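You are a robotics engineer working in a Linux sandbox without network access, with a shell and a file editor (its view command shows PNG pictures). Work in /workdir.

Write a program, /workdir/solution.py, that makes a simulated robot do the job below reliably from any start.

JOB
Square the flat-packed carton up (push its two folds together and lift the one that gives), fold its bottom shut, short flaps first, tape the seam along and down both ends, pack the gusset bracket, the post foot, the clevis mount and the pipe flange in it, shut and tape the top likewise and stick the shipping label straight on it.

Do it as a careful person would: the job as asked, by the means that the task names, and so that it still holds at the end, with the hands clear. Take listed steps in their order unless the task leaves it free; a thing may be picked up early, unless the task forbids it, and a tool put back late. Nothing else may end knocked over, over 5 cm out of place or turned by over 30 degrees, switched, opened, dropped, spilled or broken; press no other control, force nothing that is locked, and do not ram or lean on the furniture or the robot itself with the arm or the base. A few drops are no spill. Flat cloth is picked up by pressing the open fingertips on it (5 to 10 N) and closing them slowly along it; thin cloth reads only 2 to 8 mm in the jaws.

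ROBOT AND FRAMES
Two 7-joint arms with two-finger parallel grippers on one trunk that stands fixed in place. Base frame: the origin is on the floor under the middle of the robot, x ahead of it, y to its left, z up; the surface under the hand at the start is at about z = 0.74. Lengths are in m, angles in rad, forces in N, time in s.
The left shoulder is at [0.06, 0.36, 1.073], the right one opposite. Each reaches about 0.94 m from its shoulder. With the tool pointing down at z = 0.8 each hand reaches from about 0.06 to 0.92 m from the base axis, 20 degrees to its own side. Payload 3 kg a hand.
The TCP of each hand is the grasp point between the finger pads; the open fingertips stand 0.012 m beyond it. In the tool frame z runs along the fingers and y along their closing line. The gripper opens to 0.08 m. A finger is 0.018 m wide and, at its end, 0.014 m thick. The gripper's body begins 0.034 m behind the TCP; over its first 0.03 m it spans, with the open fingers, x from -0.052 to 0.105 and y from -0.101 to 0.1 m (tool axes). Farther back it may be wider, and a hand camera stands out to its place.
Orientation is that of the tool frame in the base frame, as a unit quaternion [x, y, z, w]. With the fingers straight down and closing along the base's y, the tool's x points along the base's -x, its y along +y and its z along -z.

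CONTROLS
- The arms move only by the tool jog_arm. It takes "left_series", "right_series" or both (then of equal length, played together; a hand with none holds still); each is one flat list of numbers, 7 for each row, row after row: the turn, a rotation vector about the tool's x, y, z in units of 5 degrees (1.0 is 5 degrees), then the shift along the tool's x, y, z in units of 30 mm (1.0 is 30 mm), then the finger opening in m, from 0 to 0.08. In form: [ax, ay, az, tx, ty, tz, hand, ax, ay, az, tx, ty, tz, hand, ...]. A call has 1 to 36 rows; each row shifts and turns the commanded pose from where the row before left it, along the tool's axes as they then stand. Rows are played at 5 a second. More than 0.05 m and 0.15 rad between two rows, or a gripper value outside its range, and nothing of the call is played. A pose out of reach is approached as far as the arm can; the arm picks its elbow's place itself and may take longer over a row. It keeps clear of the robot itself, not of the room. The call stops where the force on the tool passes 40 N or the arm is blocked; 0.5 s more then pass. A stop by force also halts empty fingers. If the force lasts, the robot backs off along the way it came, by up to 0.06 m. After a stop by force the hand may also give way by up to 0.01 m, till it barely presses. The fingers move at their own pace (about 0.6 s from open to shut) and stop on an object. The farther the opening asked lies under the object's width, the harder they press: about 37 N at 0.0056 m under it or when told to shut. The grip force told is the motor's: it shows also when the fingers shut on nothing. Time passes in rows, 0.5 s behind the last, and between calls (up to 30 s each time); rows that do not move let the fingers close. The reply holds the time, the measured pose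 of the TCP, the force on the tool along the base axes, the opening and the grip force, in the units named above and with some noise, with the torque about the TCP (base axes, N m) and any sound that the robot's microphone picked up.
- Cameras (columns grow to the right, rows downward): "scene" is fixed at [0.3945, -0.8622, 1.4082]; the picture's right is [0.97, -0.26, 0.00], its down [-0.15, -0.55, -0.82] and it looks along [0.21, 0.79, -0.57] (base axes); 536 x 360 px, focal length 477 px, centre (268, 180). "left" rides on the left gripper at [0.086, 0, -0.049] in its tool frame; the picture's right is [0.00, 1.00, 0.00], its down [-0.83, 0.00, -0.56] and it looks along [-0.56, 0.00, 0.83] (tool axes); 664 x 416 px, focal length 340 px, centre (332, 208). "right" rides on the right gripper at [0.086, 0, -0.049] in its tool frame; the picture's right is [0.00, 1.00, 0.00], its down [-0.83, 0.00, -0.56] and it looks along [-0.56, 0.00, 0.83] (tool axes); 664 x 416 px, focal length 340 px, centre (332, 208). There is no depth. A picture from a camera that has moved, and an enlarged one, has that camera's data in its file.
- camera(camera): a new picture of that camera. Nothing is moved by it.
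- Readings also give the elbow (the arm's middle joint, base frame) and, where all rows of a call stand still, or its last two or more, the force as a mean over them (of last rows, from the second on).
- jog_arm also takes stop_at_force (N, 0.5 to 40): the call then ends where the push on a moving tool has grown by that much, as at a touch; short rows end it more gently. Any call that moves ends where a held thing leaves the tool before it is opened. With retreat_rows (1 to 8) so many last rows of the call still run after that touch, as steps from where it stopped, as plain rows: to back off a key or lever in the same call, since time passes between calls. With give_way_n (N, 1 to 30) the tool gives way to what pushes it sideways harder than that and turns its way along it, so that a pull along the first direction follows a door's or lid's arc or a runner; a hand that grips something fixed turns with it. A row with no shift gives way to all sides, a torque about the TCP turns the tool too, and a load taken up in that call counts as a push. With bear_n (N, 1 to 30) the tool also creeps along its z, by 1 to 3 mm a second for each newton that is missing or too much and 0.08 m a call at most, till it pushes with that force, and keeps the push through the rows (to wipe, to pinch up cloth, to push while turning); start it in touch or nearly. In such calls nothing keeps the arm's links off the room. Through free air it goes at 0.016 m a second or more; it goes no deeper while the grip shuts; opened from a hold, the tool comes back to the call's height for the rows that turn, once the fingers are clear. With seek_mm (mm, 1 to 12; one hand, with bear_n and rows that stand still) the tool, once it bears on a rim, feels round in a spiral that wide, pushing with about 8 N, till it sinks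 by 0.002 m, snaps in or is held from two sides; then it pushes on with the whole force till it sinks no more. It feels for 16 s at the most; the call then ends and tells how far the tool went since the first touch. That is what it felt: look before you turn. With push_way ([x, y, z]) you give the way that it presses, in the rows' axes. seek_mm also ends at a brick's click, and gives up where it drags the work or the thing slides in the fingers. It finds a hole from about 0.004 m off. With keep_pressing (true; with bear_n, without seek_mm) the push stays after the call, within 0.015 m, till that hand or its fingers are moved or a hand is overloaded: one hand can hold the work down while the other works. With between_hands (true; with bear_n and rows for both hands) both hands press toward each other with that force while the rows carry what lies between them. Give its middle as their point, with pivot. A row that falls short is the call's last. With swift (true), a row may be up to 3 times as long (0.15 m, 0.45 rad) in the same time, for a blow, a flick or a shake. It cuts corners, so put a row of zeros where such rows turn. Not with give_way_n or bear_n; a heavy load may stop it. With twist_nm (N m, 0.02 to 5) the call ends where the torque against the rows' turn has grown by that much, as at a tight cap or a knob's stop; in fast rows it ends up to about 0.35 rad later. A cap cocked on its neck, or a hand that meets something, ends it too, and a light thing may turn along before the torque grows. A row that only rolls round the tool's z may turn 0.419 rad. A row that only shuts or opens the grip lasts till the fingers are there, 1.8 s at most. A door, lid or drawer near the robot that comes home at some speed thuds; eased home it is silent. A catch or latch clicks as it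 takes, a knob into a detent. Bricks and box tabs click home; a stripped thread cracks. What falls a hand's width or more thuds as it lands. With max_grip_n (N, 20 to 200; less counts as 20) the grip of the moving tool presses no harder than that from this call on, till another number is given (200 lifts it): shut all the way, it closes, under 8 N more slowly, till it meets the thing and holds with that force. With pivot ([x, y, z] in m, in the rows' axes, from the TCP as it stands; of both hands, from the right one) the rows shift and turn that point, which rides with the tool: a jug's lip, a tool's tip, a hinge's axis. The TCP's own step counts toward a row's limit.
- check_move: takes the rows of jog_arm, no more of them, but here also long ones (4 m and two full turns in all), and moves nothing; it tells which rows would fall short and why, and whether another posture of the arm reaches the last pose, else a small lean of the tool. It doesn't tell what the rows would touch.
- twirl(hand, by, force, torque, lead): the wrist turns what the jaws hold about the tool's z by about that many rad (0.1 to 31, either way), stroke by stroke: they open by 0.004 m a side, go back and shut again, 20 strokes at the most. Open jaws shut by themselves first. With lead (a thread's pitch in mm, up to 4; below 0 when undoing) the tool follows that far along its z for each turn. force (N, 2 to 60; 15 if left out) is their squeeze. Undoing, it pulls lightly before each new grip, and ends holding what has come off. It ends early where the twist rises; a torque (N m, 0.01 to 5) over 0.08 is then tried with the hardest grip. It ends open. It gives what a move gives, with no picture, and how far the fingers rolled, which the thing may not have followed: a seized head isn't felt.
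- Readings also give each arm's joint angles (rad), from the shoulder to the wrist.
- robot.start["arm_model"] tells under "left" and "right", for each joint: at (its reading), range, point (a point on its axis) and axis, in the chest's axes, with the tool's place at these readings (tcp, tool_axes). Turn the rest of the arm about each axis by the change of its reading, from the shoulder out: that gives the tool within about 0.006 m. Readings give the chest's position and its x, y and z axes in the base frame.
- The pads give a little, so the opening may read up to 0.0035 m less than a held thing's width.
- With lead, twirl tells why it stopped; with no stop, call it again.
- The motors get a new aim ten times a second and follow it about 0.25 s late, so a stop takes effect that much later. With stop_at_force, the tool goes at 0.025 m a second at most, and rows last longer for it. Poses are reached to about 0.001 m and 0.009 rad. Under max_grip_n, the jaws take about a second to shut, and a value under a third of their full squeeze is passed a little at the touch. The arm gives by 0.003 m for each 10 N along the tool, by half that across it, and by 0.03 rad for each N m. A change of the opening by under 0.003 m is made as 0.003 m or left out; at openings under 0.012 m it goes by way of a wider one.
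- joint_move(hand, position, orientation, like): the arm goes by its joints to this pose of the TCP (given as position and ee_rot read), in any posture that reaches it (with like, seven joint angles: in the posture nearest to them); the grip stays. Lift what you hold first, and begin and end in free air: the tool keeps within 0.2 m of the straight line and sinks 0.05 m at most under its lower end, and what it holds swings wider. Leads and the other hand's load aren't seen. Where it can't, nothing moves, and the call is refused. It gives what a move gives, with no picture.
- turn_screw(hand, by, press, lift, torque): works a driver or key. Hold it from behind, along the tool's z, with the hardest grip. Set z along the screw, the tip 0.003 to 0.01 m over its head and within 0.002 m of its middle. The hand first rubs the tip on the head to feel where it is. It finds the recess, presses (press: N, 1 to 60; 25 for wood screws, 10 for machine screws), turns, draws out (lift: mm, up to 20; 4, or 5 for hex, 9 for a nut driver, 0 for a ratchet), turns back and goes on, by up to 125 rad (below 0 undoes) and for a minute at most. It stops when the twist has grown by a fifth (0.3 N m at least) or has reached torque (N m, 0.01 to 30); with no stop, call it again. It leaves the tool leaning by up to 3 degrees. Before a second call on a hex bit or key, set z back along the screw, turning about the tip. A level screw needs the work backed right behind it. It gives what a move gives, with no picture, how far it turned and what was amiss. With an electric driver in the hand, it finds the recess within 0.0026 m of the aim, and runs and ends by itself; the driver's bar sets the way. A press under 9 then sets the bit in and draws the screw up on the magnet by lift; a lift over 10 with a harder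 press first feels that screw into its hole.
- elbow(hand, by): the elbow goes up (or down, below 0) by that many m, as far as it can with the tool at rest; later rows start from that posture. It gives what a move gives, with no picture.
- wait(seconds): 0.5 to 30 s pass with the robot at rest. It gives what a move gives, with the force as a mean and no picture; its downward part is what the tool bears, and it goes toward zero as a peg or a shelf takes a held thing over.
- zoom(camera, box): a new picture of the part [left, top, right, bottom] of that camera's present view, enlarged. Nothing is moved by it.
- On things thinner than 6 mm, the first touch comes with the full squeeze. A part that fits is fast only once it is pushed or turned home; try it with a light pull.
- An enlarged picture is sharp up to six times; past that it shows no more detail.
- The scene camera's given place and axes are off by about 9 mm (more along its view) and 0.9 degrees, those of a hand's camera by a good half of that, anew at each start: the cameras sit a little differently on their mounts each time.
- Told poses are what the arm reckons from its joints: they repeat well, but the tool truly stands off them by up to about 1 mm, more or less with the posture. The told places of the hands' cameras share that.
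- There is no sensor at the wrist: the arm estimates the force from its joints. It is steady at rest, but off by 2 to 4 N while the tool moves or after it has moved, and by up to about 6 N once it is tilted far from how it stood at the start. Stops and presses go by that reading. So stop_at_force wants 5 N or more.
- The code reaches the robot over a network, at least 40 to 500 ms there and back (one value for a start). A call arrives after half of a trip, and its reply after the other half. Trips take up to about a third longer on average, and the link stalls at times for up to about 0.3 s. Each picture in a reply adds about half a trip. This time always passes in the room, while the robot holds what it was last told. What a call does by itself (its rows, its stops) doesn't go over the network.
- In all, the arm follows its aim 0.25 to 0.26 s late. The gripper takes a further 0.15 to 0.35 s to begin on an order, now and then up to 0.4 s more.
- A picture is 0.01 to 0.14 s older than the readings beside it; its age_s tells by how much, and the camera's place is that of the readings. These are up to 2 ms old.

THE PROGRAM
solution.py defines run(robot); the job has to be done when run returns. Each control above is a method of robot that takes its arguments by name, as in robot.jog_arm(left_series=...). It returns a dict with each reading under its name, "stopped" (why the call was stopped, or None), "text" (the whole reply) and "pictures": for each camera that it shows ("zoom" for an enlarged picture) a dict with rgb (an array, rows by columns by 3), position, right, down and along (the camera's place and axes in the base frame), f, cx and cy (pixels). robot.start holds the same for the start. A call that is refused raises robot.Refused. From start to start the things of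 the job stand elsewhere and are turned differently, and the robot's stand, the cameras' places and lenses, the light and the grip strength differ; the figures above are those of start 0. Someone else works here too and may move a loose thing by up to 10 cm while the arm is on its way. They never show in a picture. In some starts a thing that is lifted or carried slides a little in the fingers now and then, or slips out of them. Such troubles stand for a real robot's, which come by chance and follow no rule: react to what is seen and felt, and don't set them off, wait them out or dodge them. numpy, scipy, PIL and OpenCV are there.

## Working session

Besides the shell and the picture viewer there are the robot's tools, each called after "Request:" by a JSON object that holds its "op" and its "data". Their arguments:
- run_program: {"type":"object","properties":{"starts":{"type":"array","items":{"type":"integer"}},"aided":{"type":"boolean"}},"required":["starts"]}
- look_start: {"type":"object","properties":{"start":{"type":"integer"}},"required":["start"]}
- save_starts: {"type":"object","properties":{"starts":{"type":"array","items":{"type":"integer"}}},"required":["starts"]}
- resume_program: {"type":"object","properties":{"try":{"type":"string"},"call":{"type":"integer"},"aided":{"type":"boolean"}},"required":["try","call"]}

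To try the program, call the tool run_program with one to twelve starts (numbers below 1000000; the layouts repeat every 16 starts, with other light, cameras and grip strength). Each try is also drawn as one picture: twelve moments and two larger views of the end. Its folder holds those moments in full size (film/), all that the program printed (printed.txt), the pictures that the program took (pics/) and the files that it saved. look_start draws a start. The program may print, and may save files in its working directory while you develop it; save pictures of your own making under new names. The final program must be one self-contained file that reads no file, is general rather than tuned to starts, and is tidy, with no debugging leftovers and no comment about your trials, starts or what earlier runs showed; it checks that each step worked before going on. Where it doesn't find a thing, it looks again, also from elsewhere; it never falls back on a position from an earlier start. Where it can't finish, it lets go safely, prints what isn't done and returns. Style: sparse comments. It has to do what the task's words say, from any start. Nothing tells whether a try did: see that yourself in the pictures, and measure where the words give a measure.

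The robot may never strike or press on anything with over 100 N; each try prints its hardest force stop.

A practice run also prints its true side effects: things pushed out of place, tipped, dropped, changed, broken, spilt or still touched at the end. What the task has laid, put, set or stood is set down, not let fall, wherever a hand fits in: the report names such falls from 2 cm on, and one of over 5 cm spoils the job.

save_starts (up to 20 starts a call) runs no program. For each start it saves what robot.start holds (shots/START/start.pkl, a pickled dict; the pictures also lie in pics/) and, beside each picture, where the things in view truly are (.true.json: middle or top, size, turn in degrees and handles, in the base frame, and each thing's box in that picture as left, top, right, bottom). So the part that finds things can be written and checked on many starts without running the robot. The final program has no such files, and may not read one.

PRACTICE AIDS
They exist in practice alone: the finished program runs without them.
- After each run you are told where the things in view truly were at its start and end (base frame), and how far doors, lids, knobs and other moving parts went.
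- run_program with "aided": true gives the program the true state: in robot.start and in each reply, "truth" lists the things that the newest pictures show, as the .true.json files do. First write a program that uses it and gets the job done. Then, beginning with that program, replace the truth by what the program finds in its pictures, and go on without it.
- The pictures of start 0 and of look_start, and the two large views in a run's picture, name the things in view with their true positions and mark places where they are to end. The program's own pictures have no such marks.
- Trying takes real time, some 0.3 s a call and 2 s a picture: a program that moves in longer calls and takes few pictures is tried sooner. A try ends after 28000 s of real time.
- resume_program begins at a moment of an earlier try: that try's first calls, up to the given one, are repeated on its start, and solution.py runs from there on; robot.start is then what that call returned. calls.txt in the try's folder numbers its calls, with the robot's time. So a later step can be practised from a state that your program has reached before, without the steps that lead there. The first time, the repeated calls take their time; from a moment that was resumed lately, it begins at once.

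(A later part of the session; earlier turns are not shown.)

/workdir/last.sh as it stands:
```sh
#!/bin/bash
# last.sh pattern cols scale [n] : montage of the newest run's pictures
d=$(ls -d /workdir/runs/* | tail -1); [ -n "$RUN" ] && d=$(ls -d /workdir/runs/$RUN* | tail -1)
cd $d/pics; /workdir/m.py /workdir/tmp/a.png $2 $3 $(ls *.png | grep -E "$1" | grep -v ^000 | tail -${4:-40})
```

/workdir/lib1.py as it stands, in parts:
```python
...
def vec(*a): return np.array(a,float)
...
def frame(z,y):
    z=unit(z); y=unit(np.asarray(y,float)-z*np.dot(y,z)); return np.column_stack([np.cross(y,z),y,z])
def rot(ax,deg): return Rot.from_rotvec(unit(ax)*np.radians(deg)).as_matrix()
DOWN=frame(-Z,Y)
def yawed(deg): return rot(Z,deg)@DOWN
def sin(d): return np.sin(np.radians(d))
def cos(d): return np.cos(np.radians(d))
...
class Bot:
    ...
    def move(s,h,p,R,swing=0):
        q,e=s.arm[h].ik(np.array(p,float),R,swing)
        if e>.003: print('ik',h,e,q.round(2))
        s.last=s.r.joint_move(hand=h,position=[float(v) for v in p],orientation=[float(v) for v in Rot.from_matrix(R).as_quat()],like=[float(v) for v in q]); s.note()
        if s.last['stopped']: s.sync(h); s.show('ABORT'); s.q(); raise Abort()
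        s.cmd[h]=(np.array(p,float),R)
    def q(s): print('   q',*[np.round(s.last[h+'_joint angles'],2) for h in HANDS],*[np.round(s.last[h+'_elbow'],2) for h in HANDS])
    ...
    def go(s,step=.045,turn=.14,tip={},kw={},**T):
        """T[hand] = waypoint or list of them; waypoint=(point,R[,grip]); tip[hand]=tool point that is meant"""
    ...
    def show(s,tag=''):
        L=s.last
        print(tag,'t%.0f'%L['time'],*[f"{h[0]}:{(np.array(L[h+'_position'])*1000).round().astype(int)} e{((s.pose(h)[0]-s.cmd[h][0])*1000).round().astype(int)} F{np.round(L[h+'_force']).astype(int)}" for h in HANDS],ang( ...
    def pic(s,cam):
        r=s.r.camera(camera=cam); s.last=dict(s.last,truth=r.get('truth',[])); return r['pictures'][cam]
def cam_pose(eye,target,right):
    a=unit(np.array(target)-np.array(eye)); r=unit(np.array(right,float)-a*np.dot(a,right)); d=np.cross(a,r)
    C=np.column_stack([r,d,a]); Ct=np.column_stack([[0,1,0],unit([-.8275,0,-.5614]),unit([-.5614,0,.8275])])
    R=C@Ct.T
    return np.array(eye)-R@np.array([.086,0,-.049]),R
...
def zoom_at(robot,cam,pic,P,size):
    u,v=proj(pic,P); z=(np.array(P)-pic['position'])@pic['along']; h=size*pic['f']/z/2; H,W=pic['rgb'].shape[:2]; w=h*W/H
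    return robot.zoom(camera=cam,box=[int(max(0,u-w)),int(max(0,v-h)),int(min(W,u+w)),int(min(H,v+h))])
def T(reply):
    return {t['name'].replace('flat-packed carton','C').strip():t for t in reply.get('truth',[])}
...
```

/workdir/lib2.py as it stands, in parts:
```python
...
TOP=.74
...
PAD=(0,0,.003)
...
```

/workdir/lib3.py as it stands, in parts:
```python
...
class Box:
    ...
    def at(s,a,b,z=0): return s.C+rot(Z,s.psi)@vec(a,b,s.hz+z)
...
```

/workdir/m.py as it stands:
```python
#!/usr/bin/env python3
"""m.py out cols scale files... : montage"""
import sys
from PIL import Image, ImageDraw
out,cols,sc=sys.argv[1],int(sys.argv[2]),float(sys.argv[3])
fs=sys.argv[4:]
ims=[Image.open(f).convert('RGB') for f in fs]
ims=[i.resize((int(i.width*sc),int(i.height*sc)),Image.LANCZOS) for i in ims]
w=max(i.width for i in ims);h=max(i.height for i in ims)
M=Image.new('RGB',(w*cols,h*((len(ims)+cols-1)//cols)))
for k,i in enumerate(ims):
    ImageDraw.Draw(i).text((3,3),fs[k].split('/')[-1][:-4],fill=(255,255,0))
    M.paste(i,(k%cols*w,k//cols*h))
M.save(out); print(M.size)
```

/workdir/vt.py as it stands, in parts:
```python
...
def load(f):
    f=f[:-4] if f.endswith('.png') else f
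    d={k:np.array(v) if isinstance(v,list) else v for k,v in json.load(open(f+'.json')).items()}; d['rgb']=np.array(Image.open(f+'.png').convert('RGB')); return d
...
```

View /workdir/tmp/a.png

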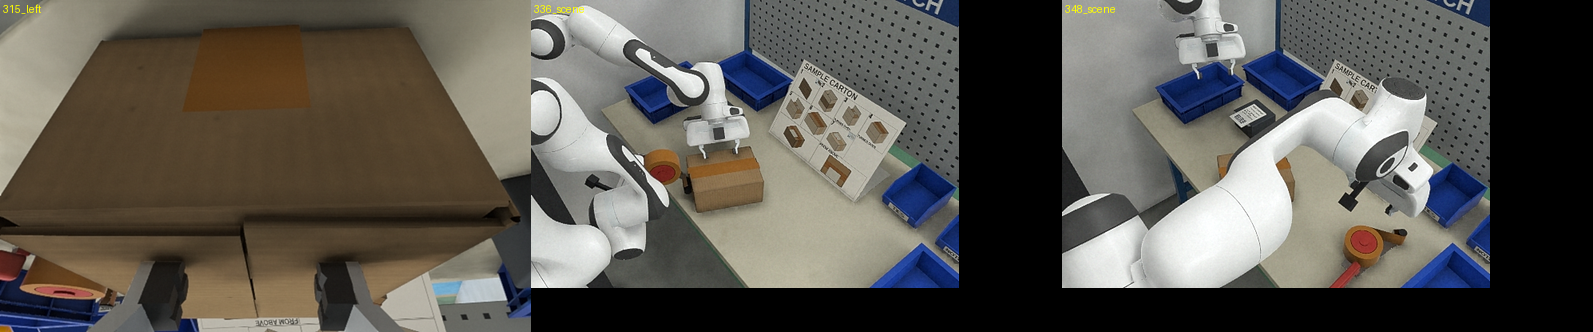

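```bash
cd /workdir
grep -h -B1 -A1 snap runs/029*/printed.txt runs/031*/printed.txt | cut -c1-150 | head -20
cat > tmp/e20.py <<'E'
def slant(az,al):
    M=rot(Z,az); return frame(M@vec(cos(al),0,-sin(al)),-M@vec(sin(al),0,cos(al)))
def main(robot):
    b=Bot(robot); x=Box((.5996,-.1825,0),-26,.843)
    p,R=cam_pose(x.at(.2,-.13,.08),x.at(.1,0,-.04),rot(Z,x.psi-150)@X); b.move('right',p+.1*Z,R,20); b.go(right=(p,R)); zoom_at(robot,'right',b.pic('right'),x.at(.108,0,-.045),.14)
    b.go(right=(p+.15*Z,R)); b.move('right',(.45,-.6,1.1),DOWN,20)
    p,R=cam_pose(x.at(-.27,.03,.08),x.at(-.1,0,-.04),rot(Z,x.psi+90)@X); b.move('left',p+.1*Z,R); b.go(left=(p,R)); zoom_at(robot,'left',b.pic('left'),x.at(-.108,0,-.045),.14)
    b.go(left=(p+.15*Z,R))
    R=slant(0,45); print(R.round(2)); tip={'left':(0,0,.012)}; e=vec(.693+.016,.06,.8155)
    b.move('left',e+vec(-.08,0,.15),R,15); b.q()
    b.go(left=(e+vec(-.06,0,0),R,.04),tip=tip,step=.03); b.pic('left'); b.go(left=(e,R),tip=tip,step=.01); b.pic('left'); b.show('at')
    b.go(left=[(e,R,.02),(e,R,.01),(e,R,0),(e,R,0)],tip=tip); b.show('pinch'); print(b.last['left_opening']); b.pic('left'); zoom_at(robot,'scene',b.pic('scene'),e,.25)
    b.go(left=(e+vec(0,0,.04),R),tip=tip,step=.006); b.show('peel'); b.pic('left')
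    b.go(left=(e+vec(0,0,.15),R),tip=tip,step=.008); b.show('up'); b.pic('left'); zoom_at(robot,'scene',b.pic('scene'),e+.1*Z,.3); print([t for n,t in T(b.last).items() if 'label' in n])
E
cat lib1.py lib2.py lib3.py tmp/e20.py > solution.py; tail -1 runs/043_start10/calls.txt
```

```text
286 593.2 s camera
```

Request:
{"op": "resume_program", "data": {"try": "043_start10", "call": 286, "aided": true}}

```text
start 10: the program ran to its end; ended at 631 s after 26 calls; force stops 0; side effects: ship label is still touched; picture: runs/044_start10/film.png
truly, at the start (base frame, m): flat-packed carton middle [0.64, -0.175, 0.742], turned -90.0 degrees; gusset bracket middle [0.517, 0.029, 0.759], turned -105.0 degrees; flat-packed carton inside top [0.595, -0.175, 0.818], turned -90.0 degrees; post foot middle [0.511, 0.21, 0.759], turned -106.0 degrees; clevis mount middle [0.642, 0.018, 0.759], turned -134.0 degrees; pipe flange middle [0.655, 0.166, 0.758], turned 30.0 degrees; shipping label middle [0.75, 0.06, 0.815], turned -90.0 degrees; flat-packed carton back wall middle [0.64, -0.325, 0.751], turned to 178.0 degrees (shut 90.0, open 0.0); flat-packed carton back bottom flap middle [0.551, -0.325, 0.751], turned to 0.0 degrees (shut 90.0, open 0.0); flat-packed carton back top flap middle [0.729, -0.325, 0.751], turned to 0.0 degrees (shut 90.0, open 0.0); flat-packed carton front bottom flap middle [0.551, -0.175, 0.742], turned to 0.0 degrees (shut 90.0, open 0.0); flat-packed carton left wall middle [0.64, -0.145, 0.748], turned to 2.0 degrees (shut 90.0, open 0.0); flat-packed carton left bottom flap middle [0.555, -0.145, 0.748], turned to 0.0 degrees (shut 90.0, open 0.0); small crate middle [0.71, 0.33, 0.777], turned 1.0 degrees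; flat-packed carton front top flap middle [0.729, -0.175, 0.742], turned to 0.0 degrees (shut 90.0, open 0.0); red tape gun middle [0.664, -0.573, 0.769], turned 5.0 degrees
truly, at the end (base frame, m): flat-packed carton middle [0.57, -0.254, 0.792], turned 154.0 degrees; shipping label middle [0.732, 0.06, 0.932], turned -90.0 degrees; label feeder middle [0.776, 0.06, 0.777], turned -90.0 degrees; flat-packed carton back top flap middle [0.616, -0.148, 0.843], turned to 90.3 degrees (shut 90.0, open 0.0); flat-packed carton right top flap middle [0.54, -0.152, 0.839], turned to 90.0 degrees (shut 90.0, open 0.0); flat-packed carton left top flap middle [0.662, -0.215, 0.839], turned to 90.0 degrees (shut 90.0, open 0.0); flat-packed carton front top flap middle [0.587, -0.22, 0.843], turned to 90.3 degrees (shut 90.0, open 0.0); flat-packed carton right wall middle [0.506, -0.136, 0.792], turned to 87.4 degrees (shut 90.0, open 0.0); small crate middle [0.71, 0.33, 0.777], turned 1.0 degrees; flat-packed carton left wall middle [0.697, -0.231, 0.792], turned to 87.4 degrees (shut 90.0, open 0.0); small crate middle [1.02, 0.19, 0.777], turned -88.0 degrees; red tape gun middle [0.669, -0.572, 0.769], turned 5.0 degrees
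truly, parts that move: flat-packed carton back wall turns from 90 (shut) to 0 (open) degrees: 178 at the start, 92.6 to 178 on the way, 92.6 at the end; flat-packed carton back bottom flap turns from 90 (shut) to 0 (open) degrees: 0 at the start, 0 to 90 on the way, 90 at the end; flat-packed carton back top flap turns from 90 (shut) to 0 (open) degrees: 0 at the start, -69.1 to 90.3 on the way, 90.3 at the end; flat-packed carton front bottom flap turns from 90 (shut) to 0 (open) degrees: 0 at the start, 0 to 90 on the way, 90 at the end; flat-packed carton left wall turns from 90 (shut) to 0 (open) degrees: 2 at the start, 2 to 87.4 on the way, 87.4 at the end; flat-packed carton left bottom flap turns from 90 (shut) to 0 (open) degrees: 0 at the start, 0 to 89.7 on the way, 89.7 at the end; flat-packed carton front top flap turns from 90 (shut) to 0 (open) degrees: 0 at the start, -68.3 to 90.3 on the way, 90.3 at the end; flat-packed carton right top flap turns from 90 (shut) to 0 (open) degrees: 55.7 at the start, 55.7 to 91 on the way, 90 at the end
[[ 0.   -0.71  0.71]
 [-1.    0.    0.  ]
 [-0.   -0.71 -0.71]]
   q [ 1.1   0.35 -0.7   2.13 -1.32  0.14 -2.93] [ 0.28 -0.41 -0.76  2.3  -0.3   1.17 -0.31] [0.18 0.23 1.35] [ 0.01 -0.43  1.39]
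at t621 l:[700  60 824] e[-1  0  0] F[0 0 0] r:[ 450 -600 1100] e[0 0 0] F[-2 -2  0] C[0.57, -0.254, 0.792] y154 t90 bB:90 bt:90 bw:93 ft:90 lt:90 lw:87 rB:90 rt:90 rw:87 
pinch t623 l:[705  59 838] e[ 5 -1 14] F[ 2  5 20] r:[ 449 -600 1100] e[-1  0  0] F[-2 -4  0] C[0.57, -0.254, 0.792] y154 t90 bB:90 bt:90 bw:93 ft:90 lt:90 lw:87 rB:90 rt:90 rw:87 
0.0008
peel t626 l:[700  60 864] e[0 0 0] F[ 0 -1  0] r:[ 450 -600 1100] e[0 0 0] F[-3 -4  1] C[0.57, -0.254, 0.792] y154 t90 bt:90 bw:93 ft:90 lt:90 lw:87 rt:90 rw:87 
up t630 l:[700  60 975] e[-1  0  1] F[-1 -1  0] r:[ 450 -600 1100] e[0 0 0] F[-3 -3  1] C[0.57, -0.254, 0.792] y154 t90 bt:90 bw:93 ft:90 lt:90 lw:87 rt:90 rw:87 
[{'name': 'shipping label', 'centre': [0.731, 0.06, 0.932], 'size': [0.076, 0.114, 0.0], 'yaw': -90.0, 'tilt': 55, 'foot_top_z': [0.886, 0.977]}, {'name': 'label feeder', 'centre': [0.776, 0.06, 0.777], 'size': [0.12, 0.118, 0.075], 'yaw': -90.0, 'tilt': 0, 'foot_top_z': [0.74, 0.815]}]
```

```bash
cd /workdir && ./last.sh 'zoom|left' 3 0.8 10
```

```text
(1593, 1328)
```

View /workdir/tmp/a.png

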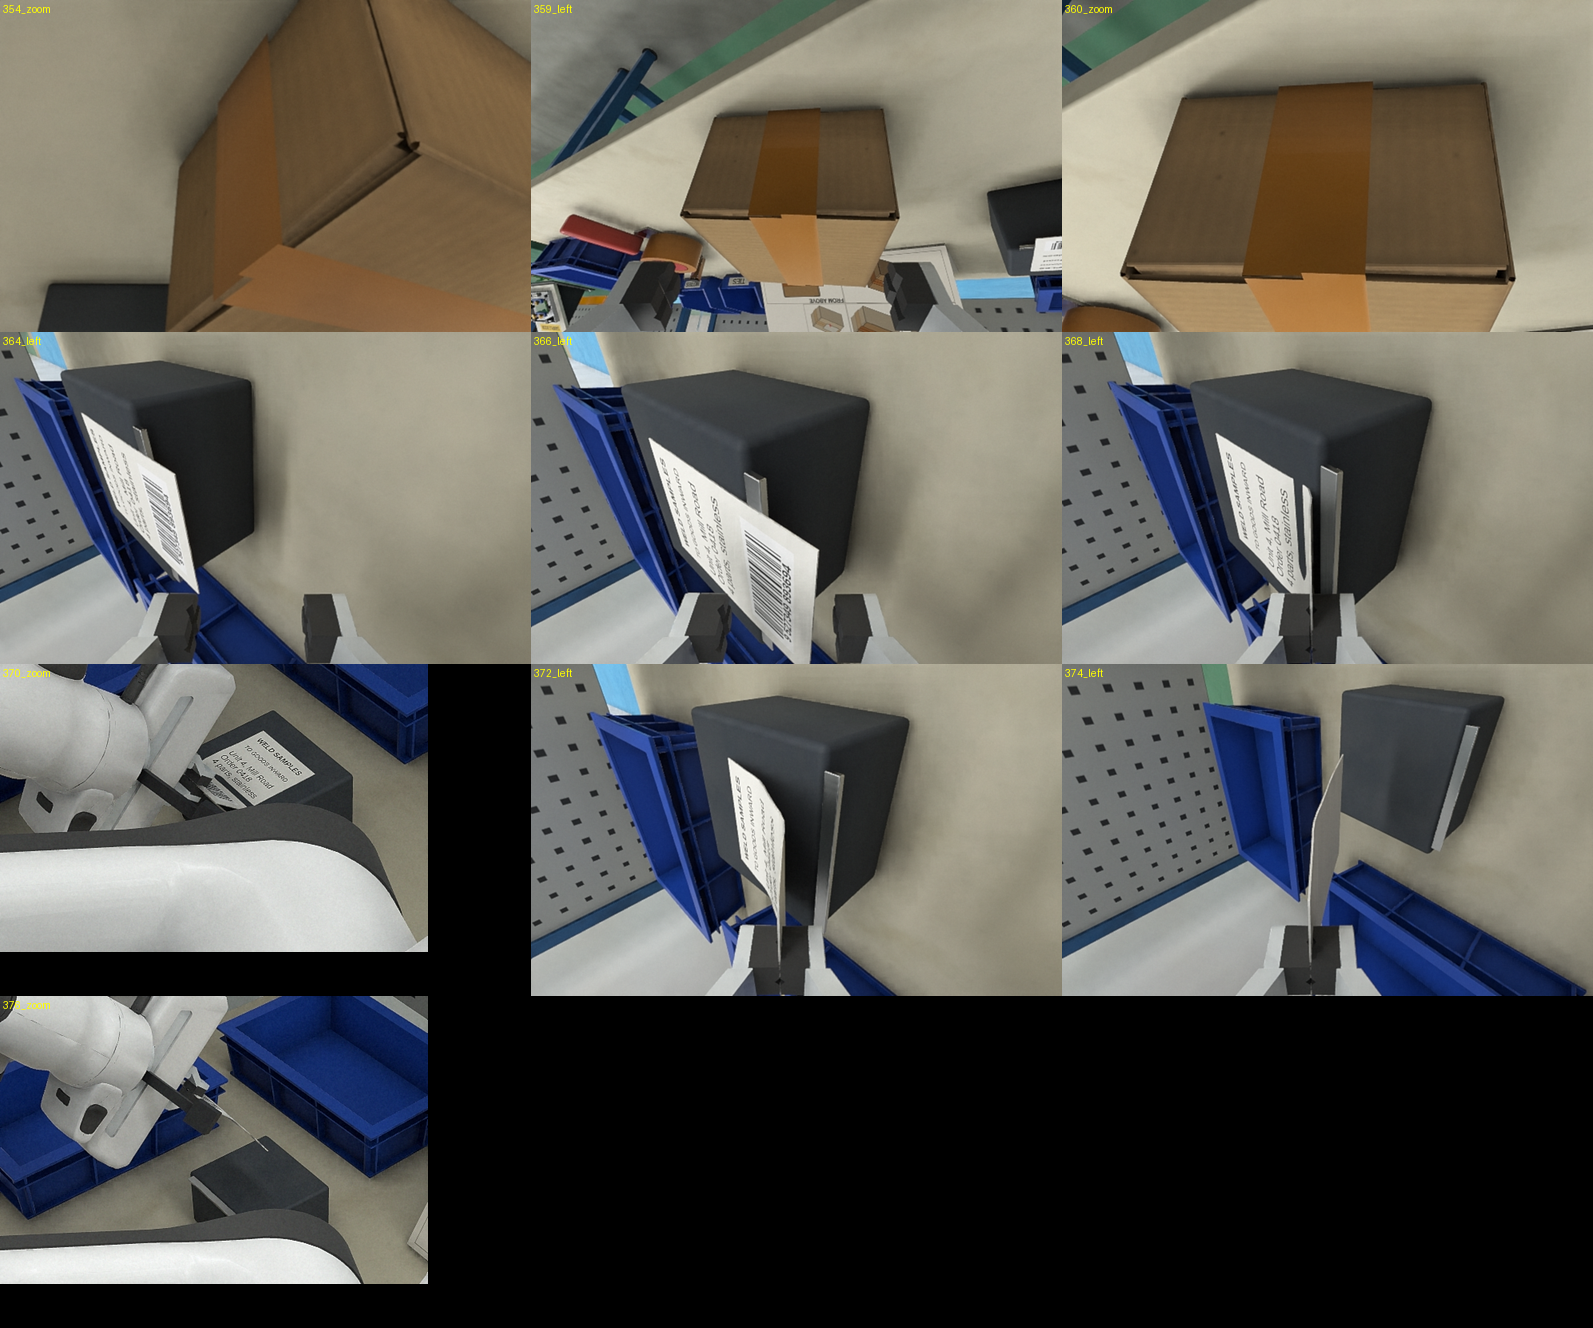

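```bash
cd /workdir
cat > tmp/e21.py <<'E'
def slant(az,al):
    M=rot(Z,az); return frame(M@vec(cos(al),0,-sin(al)),-M@vec(sin(al),0,cos(al)))
def main(robot):
    b=Bot(robot); x=Box((.5996,-.1825,0),-26,.845); b.grip['left']=0; tip={'left':(0,0,.012),'right':PAD}; y=.035
    R=slant(x.psi,45)
    def L(a,r=.096): return x.at(.057-r*cos(a),y,r*sin(a)),R
    def see(): b.pic('left'); b.pic('right'); t=T(b.last).get('shipping label'); print(t and ((rot(Z,-x.psi)@(t['centre']-x.at(0,0))).round(4),t['yaw'],t['tilt'],t['foot_top_z']))
    b.go(left=(L(55)[0]+.04*Z,R),tip=tip,step=.03); b.show('over'); b.q()
    p,Q=cam_pose(x.at(.1,-.2,.13),x.at(0,y,.02),-rot(Z,x.psi)@X); b.move('right',p,Q,20); see()
    b.go(left=L(55),tip=tip,step=.005); see()
    b.go(left=[L(a) for a in (50,45,40,35,30)],tip=tip,step=.005); see()
    b.go(left=[L(a,.095) for a in (25,20,15,12)],tip=tip,step=.005); b.show('down'); see()
    Q=rot(Z,x.psi)@rot(Y,20)@yawed(180); D=lambda e,z:(x.at(e,y,z+.0115),Q,.035)
    b.go(right=(p+.1*Z,None)); b.move('right',x.at(.15,-.1,.2),Q,20)
    b.go(right=[D(.07,.08),D(.045,.01)],tip=tip,step=.02); b.go(right=D(.045,-.004),tip=tip,step=.003); b.show('press'); see()
    b.go(right=[D(.045,.006),D(.015,.006),D(.015,-.004)],tip=tip,step=.004); b.show('press'); see()
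    b.go(left=[(None,None,.012)]*3); see()
    b.go(left=(b.cmd['left'][0]+rot(Z,x.psi)@vec(-.02,0,0),None),step=.003); b.show('back'); see()
    b.go(left=(b.cmd['left'][0]+rot(Z,x.psi)@vec(-.03,0,.01),None),step=.004); b.show('back'); see()
    b.go(left=(b.cmd['left'][0]+rot(Z,x.psi)@vec(-.06,.1,.1),None),step=.03); see()
    b.go(right=[w for e in (-.015,-.045) for w in (D(e+.03,.01),D(e,.01),D(e,-.004))]+[D(-.04,.2)],tip=tip,step=.004); see()
E
cat lib1.py lib2.py lib3.py tmp/e21.py > solution.py; tail -1 runs/044_start10/calls.txt
```

```text
312 630.6 s zoom
```

Request:
{"op": "resume_program", "data": {"try": "044_start10", "call": 312, "aided": true}}

```text
start 10: the program ran to its end; ended at 690 s after 39 calls; force stops 0; side effects: none; picture: runs/045_start10/film.png
truly, at the start (base frame, m): flat-packed carton middle [0.64, -0.175, 0.742], turned -90.0 degrees; gusset bracket middle [0.517, 0.029, 0.759], turned -105.0 degrees; flat-packed carton inside top [0.595, -0.175, 0.818], turned -90.0 degrees; post foot middle [0.511, 0.21, 0.759], turned -106.0 degrees; clevis mount middle [0.642, 0.018, 0.759], turned -134.0 degrees; pipe flange middle [0.655, 0.166, 0.758], turned 30.0 degrees; shipping label middle [0.75, 0.06, 0.815], turned -90.0 degrees; flat-packed carton back wall middle [0.64, -0.325, 0.751], turned to 178.0 degrees (shut 90.0, open 0.0); flat-packed carton back bottom flap middle [0.551, -0.325, 0.751], turned to 0.0 degrees (shut 90.0, open 0.0); flat-packed carton back top flap middle [0.729, -0.325, 0.751], turned to 0.0 degrees (shut 90.0, open 0.0); flat-packed carton front bottom flap middle [0.551, -0.175, 0.742], turned to 0.0 degrees (shut 90.0, open 0.0); flat-packed carton left wall middle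 [0.64, -0.145, 0.748], turned to 2.0 degrees (shut 90.0, open 0.0); flat-packed carton left bottom flap middle [0.555, -0.145, 0.748], turned to 0.0 degrees (shut 90.0, open 0.0); small crate middle [0.71, 0.33, 0.777], turned 1.0 degrees; flat-packed carton front top flap middle [0.729, -0.175, 0.742], turned to 0.0 degrees (shut 90.0, open 0.0); red tape gun middle [0.664, -0.573, 0.769], turned 5.0 degrees
truly, at the end (base frame, m): flat-packed carton middle [0.571, -0.252, 0.792], turned 154.0 degrees; shipping label middle [0.614, -0.149, 0.845], turned -116.0 degrees; flat-packed carton right top flap middle [0.541, -0.15, 0.839], turned to 89.9 degrees (shut 90.0, open 0.0); flat-packed carton back top flap middle [0.616, -0.146, 0.843], turned to 90.2 degrees (shut 90.0, open 0.0); flat-packed carton front top flap middle [0.588, -0.218, 0.843], turned to 90.2 degrees (shut 90.0, open 0.0); flat-packed carton right wall middle [0.506, -0.135, 0.792], turned to 87.4 degrees (shut 90.0, open 0.0); flat-packed carton left top flap middle [0.663, -0.214, 0.839], turned to 89.9 degrees (shut 90.0, open 0.0); flat-packed carton back wall middle [0.633, -0.112, 0.792], turned to 92.6 degrees (shut 90.0, open 0.0); label feeder middle [0.776, 0.06, 0.777], turned -90.0 degrees; small crate middle [0.71, 0.33, 0.777], turned 1.0 degrees
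truly, parts that move: flat-packed carton back wall turns from 90 (shut) to 0 (open) degrees: 178 at the start, 92.6 to 178 on the way, 92.6 at the end; flat-packed carton back bottom flap turns from 90 (shut) to 0 (open) degrees: 0 at the start, 0 to 0 on the way, 0 at the end; flat-packed carton back top flap turns from 90 (shut) to 0 (open) degrees: 0 at the start, 0 to 90.3 on the way, 90.2 at the end; flat-packed carton front bottom flap turns from 90 (shut) to 0 (open) degrees: 0 at the start, 0 to 0 on the way, 0 at the end; flat-packed carton left wall turns from 90 (shut) to 0 (open) degrees: 2 at the start, 2 to 87.4 on the way, 87.4 at the end; flat-packed carton left bottom flap turns from 90 (shut) to 0 (open) degrees: 0 at the start, 0 to 0 on the way, 0 at the end; flat-packed carton front top flap turns from 90 (shut) to 0 (open) degrees: 0 at the start, 0 to 90.3 on the way, 90.2 at the end; flat-packed carton right top flap turns from 90 (shut) to 0 (open) degrees: 90 at the start, 89.9 to 90 on the way, 89.9 at the end
over t633 l:[ 609 -148  971] e[ 0  0 -1] F[ 0  0 -1] r:[ 450 -600 1100] e[0 0 0] F[-3 -2 -1] C[0.57, -0.254, 0.792] y154 t90 bt:90 bw:93 ft:90 lt:90 lw:87 rt:90 rw:87 
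   q [ 0.83  0.54 -0.18  1.79 -1.07  0.12 -3.42] [ 0.28 -0.41 -0.76  2.3  -0.3   1.17 -0.31] [0.23 0.2  1.3 ] [ 0.01 -0.43  1.39]
(array([0.0251, 0.0362, 0.084 ]), -116.0, 55, [0.883, 0.974])
(array([0.0255, 0.0353, 0.045 ]), -116.0, 54, [0.845, 0.934])
(array([0.0103, 0.0368, 0.029 ]), -116.0, 31, [0.844, 0.904])
down t646 l:[ 575 -132  874] e[ 0 -1  1] F[ 2 -1  0] r:[ 614 -308  979] e[0 0 0] F[-4 -4  2] C[0.57, -0.254, 0.792] y154 t90 bt:90 bw:93 ft:90 lt:90 lw:87 rt:90 rw:87 
(array([0.0045, 0.035 , 0.015 ]), -116.0, 6, [0.845, 0.876])
press t656 l:[ 575 -131  872] e[ 0  0 -1] F[ 2  0 -4] r:[ 656 -171  860] e[0 0 4] F[-6  0  9] C[0.57, -0.253, 0.793] y154 t90 bt:90 bw:93 ft:90 lt:90 lw:87 rw:87 
(array([0.0041, 0.0359, 0.014 ]), -116.0, 3, [0.845, 0.874])
press t660 l:[ 575 -131  873] e[0 0 0] F[ 2  0 -1] r:[ 630 -159  860] e[ 0 -1  5] F[-6 -3 12] C[0.571, -0.253, 0.792] y154 t90 bt:90 bw:93 ft:90 lt:90 lw:87 rw:87 
(array([0.0041, 0.0359, 0.015 ]), -116.0, 5, [0.845, 0.876])
(array([0.0018, 0.0359, 0.013 ]), -116.0, 5, [0.845, 0.871])
back t665 l:[ 557 -123  873] e[0 0 0] F[0 0 0] r:[ 630 -159  860] e[ 0 -1  5] F[-6 -3 12] C[0.571, -0.252, 0.792] y154 t90 bt:90 bw:93 ft:90 lw:87 rw:87 
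(array([-0.0017,  0.0364,  0.001 ]), -116.0, 5, [0.845, 0.848])
back t668 l:[ 530 -110  883] e[0 0 0] F[0 0 0] r:[ 630 -159  860] e[ 0 -1  5] F[-6 -4 11] C[0.571, -0.252, 0.792] y154 t90 bt:90 bw:93 ft:90 lw:87 rt:90 rw:87 
(array([-0.0017,  0.0364,  0.001 ]), -116.0, 5, [0.845, 0.848])
(array([-0.0017,  0.0364,  0.001 ]), -116.0, 5, [0.845, 0.848])
(array([-0.0017,  0.0364,  0.    ]), -116.0, 0, [0.845, 0.845])
```

```bash
cd /workdir && ./last.sh 'right|left' 4 0.6 22
```

```text
(1592, 1494)
```

View /workdir/tmp/a.png

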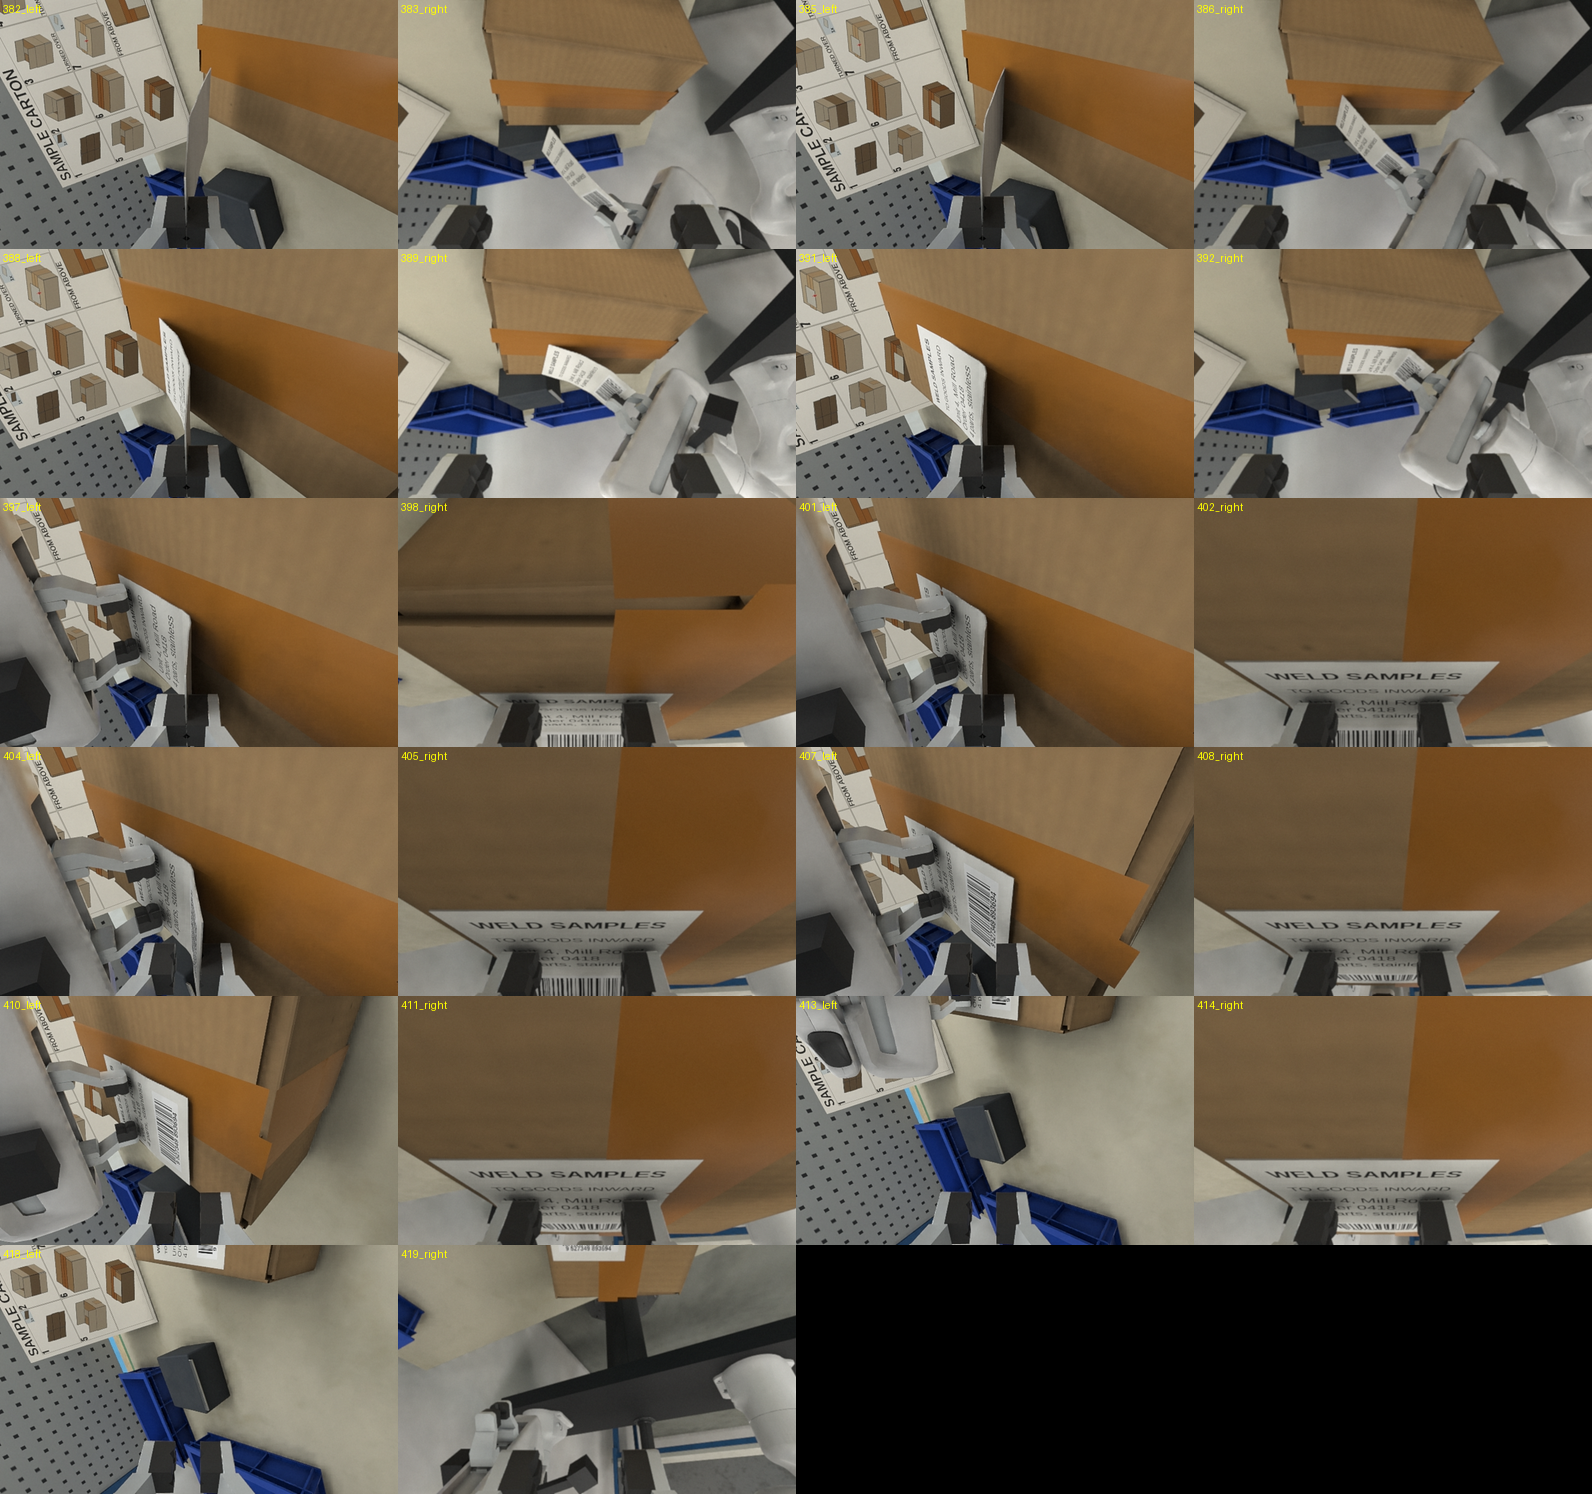

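```bash
cd /workdir
python3 - <<'E'
import json,glob,pickle,numpy as np,cv2
print(cv2.__version__)
for s in list(range(16))+[26,42,58]:
    st=pickle.load(open(f'/workdir/shots/{s}/start.pkl','rb')); T={}
    for f in glob.glob(f'/workdir/shots/{s}/pics/*.true.json'):
        for t in json.load(open(f))['things']: T[t['name']]=t
    print(s,T['flat-packed carton']['foot_top_z'],T['flat-packed carton']['size'],np.round(st['left_position'],2),np.round(st['right_position'],2),st['pictures']['left']['f'],st['pictures']['right']['f'],st['pictures']['scene']['f'],np.round(st['chest position'],3) if 'chest position' in st else '',st['left_ee_rot'])
print(st.keys(), st['pictures']['left'].keys())
E
cat runs/045_start10/pics/382_left.json; ls runs/045_start10/pics | head
```

```text
4.12.0
0 [0.74, 0.743] [0.21, 0.101, 0.004] [0.58 0.19 1.  ] [ 0.64 -0.28  0.98] 339.7 339.7 476.7 [ 0.    -0.     1.073] [0.0, 1.0, 0.0, 0.0]
1 [0.74, 0.743] [0.21, 0.101, 0.004] [0.51 0.39 0.99] [ 0.48 -0.08  1.  ] 339.7 339.7 494.5 [-0.     0.     1.073] [0.0, 1.0, 0.0, 0.0]
2 [0.74, 0.743] [0.21, 0.101, 0.004] [0.64 0.22 1.08] [ 0.49 -0.21  0.99] 339.7 339.7 445.8 [ 0.    -0.     1.073] [0.0, 1.0, 0.0, -0.001]
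3 [0.74, 0.743] [0.21, 0.101, 0.004] [0.61 0.16 0.99] [ 0.53 -0.21  1.01] 339.7 339.7 439.3 [0.    0.    1.073] [0.0, 1.0, 0.0, 0.0]
4 [0.74, 0.743] [0.21, 0.101, 0.004] [0.5  0.15 1.  ] [ 0.54 -0.28  1.01] 339.7 339.7 494.5 [ 0.    -0.     1.073] [0.0, 1.0, 0.0, 0.0]
5 [0.74, 0.743] [0.21, 0.101, 0.004] [0.5  0.23 1.02] [ 0.64 -0.19  1.06] 339.7 339.7 431.9 [0.    0.    1.073] [0.0, 1.0, 0.0, 0.0]
6 [0.74, 0.743] [0.21, 0.101, 0.004] [0.65 0.23 1.03] [ 0.59 -0.31  1.  ] 339.7 339.7 441.6 [ 0.    -0.     1.073] [0.0, 1.0, 0.0, 0.0]
7 [0.74, 0.743] [0.21, 0.101, 0.004] [0.53 0.26 1.07] [ 0.59 -0.21  1.08] 339.7 339.7 424.0 [ 0.    -0.     1.073] [0.0, 1.0, 0.0, 0.0]
8 [0.74, 0.743] [0.21, 0.101, 0.004] [0.6  0.25 1.04] [ 0.59 -0.31  1.01] 339.7 339.7 494.5 [-0.     0.     1.073] [0.001, 1.0, 0.0, 0.0]
9 [0.74, 0.743] [0.21, 0.101, 0.004] [0.5  0.23 1.  ] [ 0.64 -0.24  1.05] 339.7 339.7 441.8 [-0.     0.     1.073] [0.001, 1.0, 0.0, 0.0]
10 [0.74, 0.743] [0.21, 0.101, 0.004] [0.56 0.27 1.09] [ 0.61 -0.34  1.03] 339.7 339.7 494.5 [0.    0.    1.073] [0.0, 1.0, 0.0, 0.001]
11 [0.74, 0.743] [0.21, 0.101, 0.004] [0.58 0.21 1.05] [ 0.6  -0.27  1.02] 339.7 339.7 422.6 [-0.    -0.     1.073] [0.0, 1.0, 0.0, 0.0]
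12 [0.74, 0.743] [0.21, 0.101, 0.004] [0.56 0.29 1.06] [ 0.57 -0.11  1.02] 339.7 339.7 488.0 [-0.    -0.     1.073] [0.0, 1.0, 0.0, 0.0]
13 [0.74, 0.743] [0.21, 0.101, 0.004] [0.53 0.19 1.03] [ 0.55 -0.22  1.03] 339.7 339.7 494.5 [-0.     0.     1.073] [0.0, 1.0, 0.0, 0.001]
14 [0.74, 0.743] [0.21, 0.101, 0.004] [0.49 0.18 1.03] [ 0.54 -0.24  1.06] 339.7 339.7 494.5 [0.    0.    1.073] [0.0, 1.0, 0.0, 0.0]
15 [0.74, 0.743] [0.21, 0.101, 0.004] [0.58 0.3  1.04] [ 0.51 -0.27  1.01] 339.7 339.7 494.5 [-0.    -0.     1.073] [0.0, 1.0, 0.0, 0.0]
26 [0.74, 0.743] [0.21, 0.101, 0.004] [0.6  0.29 1.07] [ 0.6  -0.27  1.04] 339.7 339.7 494.5 [0.    0.    1.073] [0.0, 1.0, 0.0, 0.0]
42 [0.74, 0.743] [0.21, 0.101, 0.004] [0.63 0.2  1.04] [ 0.51 -0.27  1.02] 339.7 339.7 494.5 [0.    0.    1.073] [0.0, 1.0, 0.0, 0.0]
58 [0.74, 0.743] [0.21, 0.101, 0.004] [0.47 0.22 1.02] [ 0.45 -0.25  1.07] 339.7 339.7 444.9 [ 0.    -0.     1.073] [0.0, 1.0, 0.0, 0.0]
dict_keys(['stopped', 'text', 'time', 'left_position', 'left_ee_rot', 'left_force', 'left_moment', 'left_opening', 'left_finger_force', 'left_joint angles', 'left_elbow', 'right_position', 'right_ee_rot', 'right_force', 'right_moment', 'right_opening', 'right_finger_force', 'right_joint angles', 'right_elbow', 'chest position', 'chest axes', 'pictures', 'arm_model']) dict_keys(['position', 'right', 'down', 'along', 'f', 'cx', 'cy', 'age_s', 'rgb'])
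{"position": [0.541, -0.2098, 1.0058], "right": [-0.6358, 0.3106, -0.7065], "down": [0.0057, 0.9173, 0.3982], "along": [0.7717, 0.2493, -0.585], "f": 339.7, "cx": 332.0, "cy": 208.0, "age_s": 0.109}379_zoom.json
379_zoom.png
382_left.json
382_left.png
383_right.json
383_right.png
385_left.json
385_left.png
386_right.json
386_right.png
```

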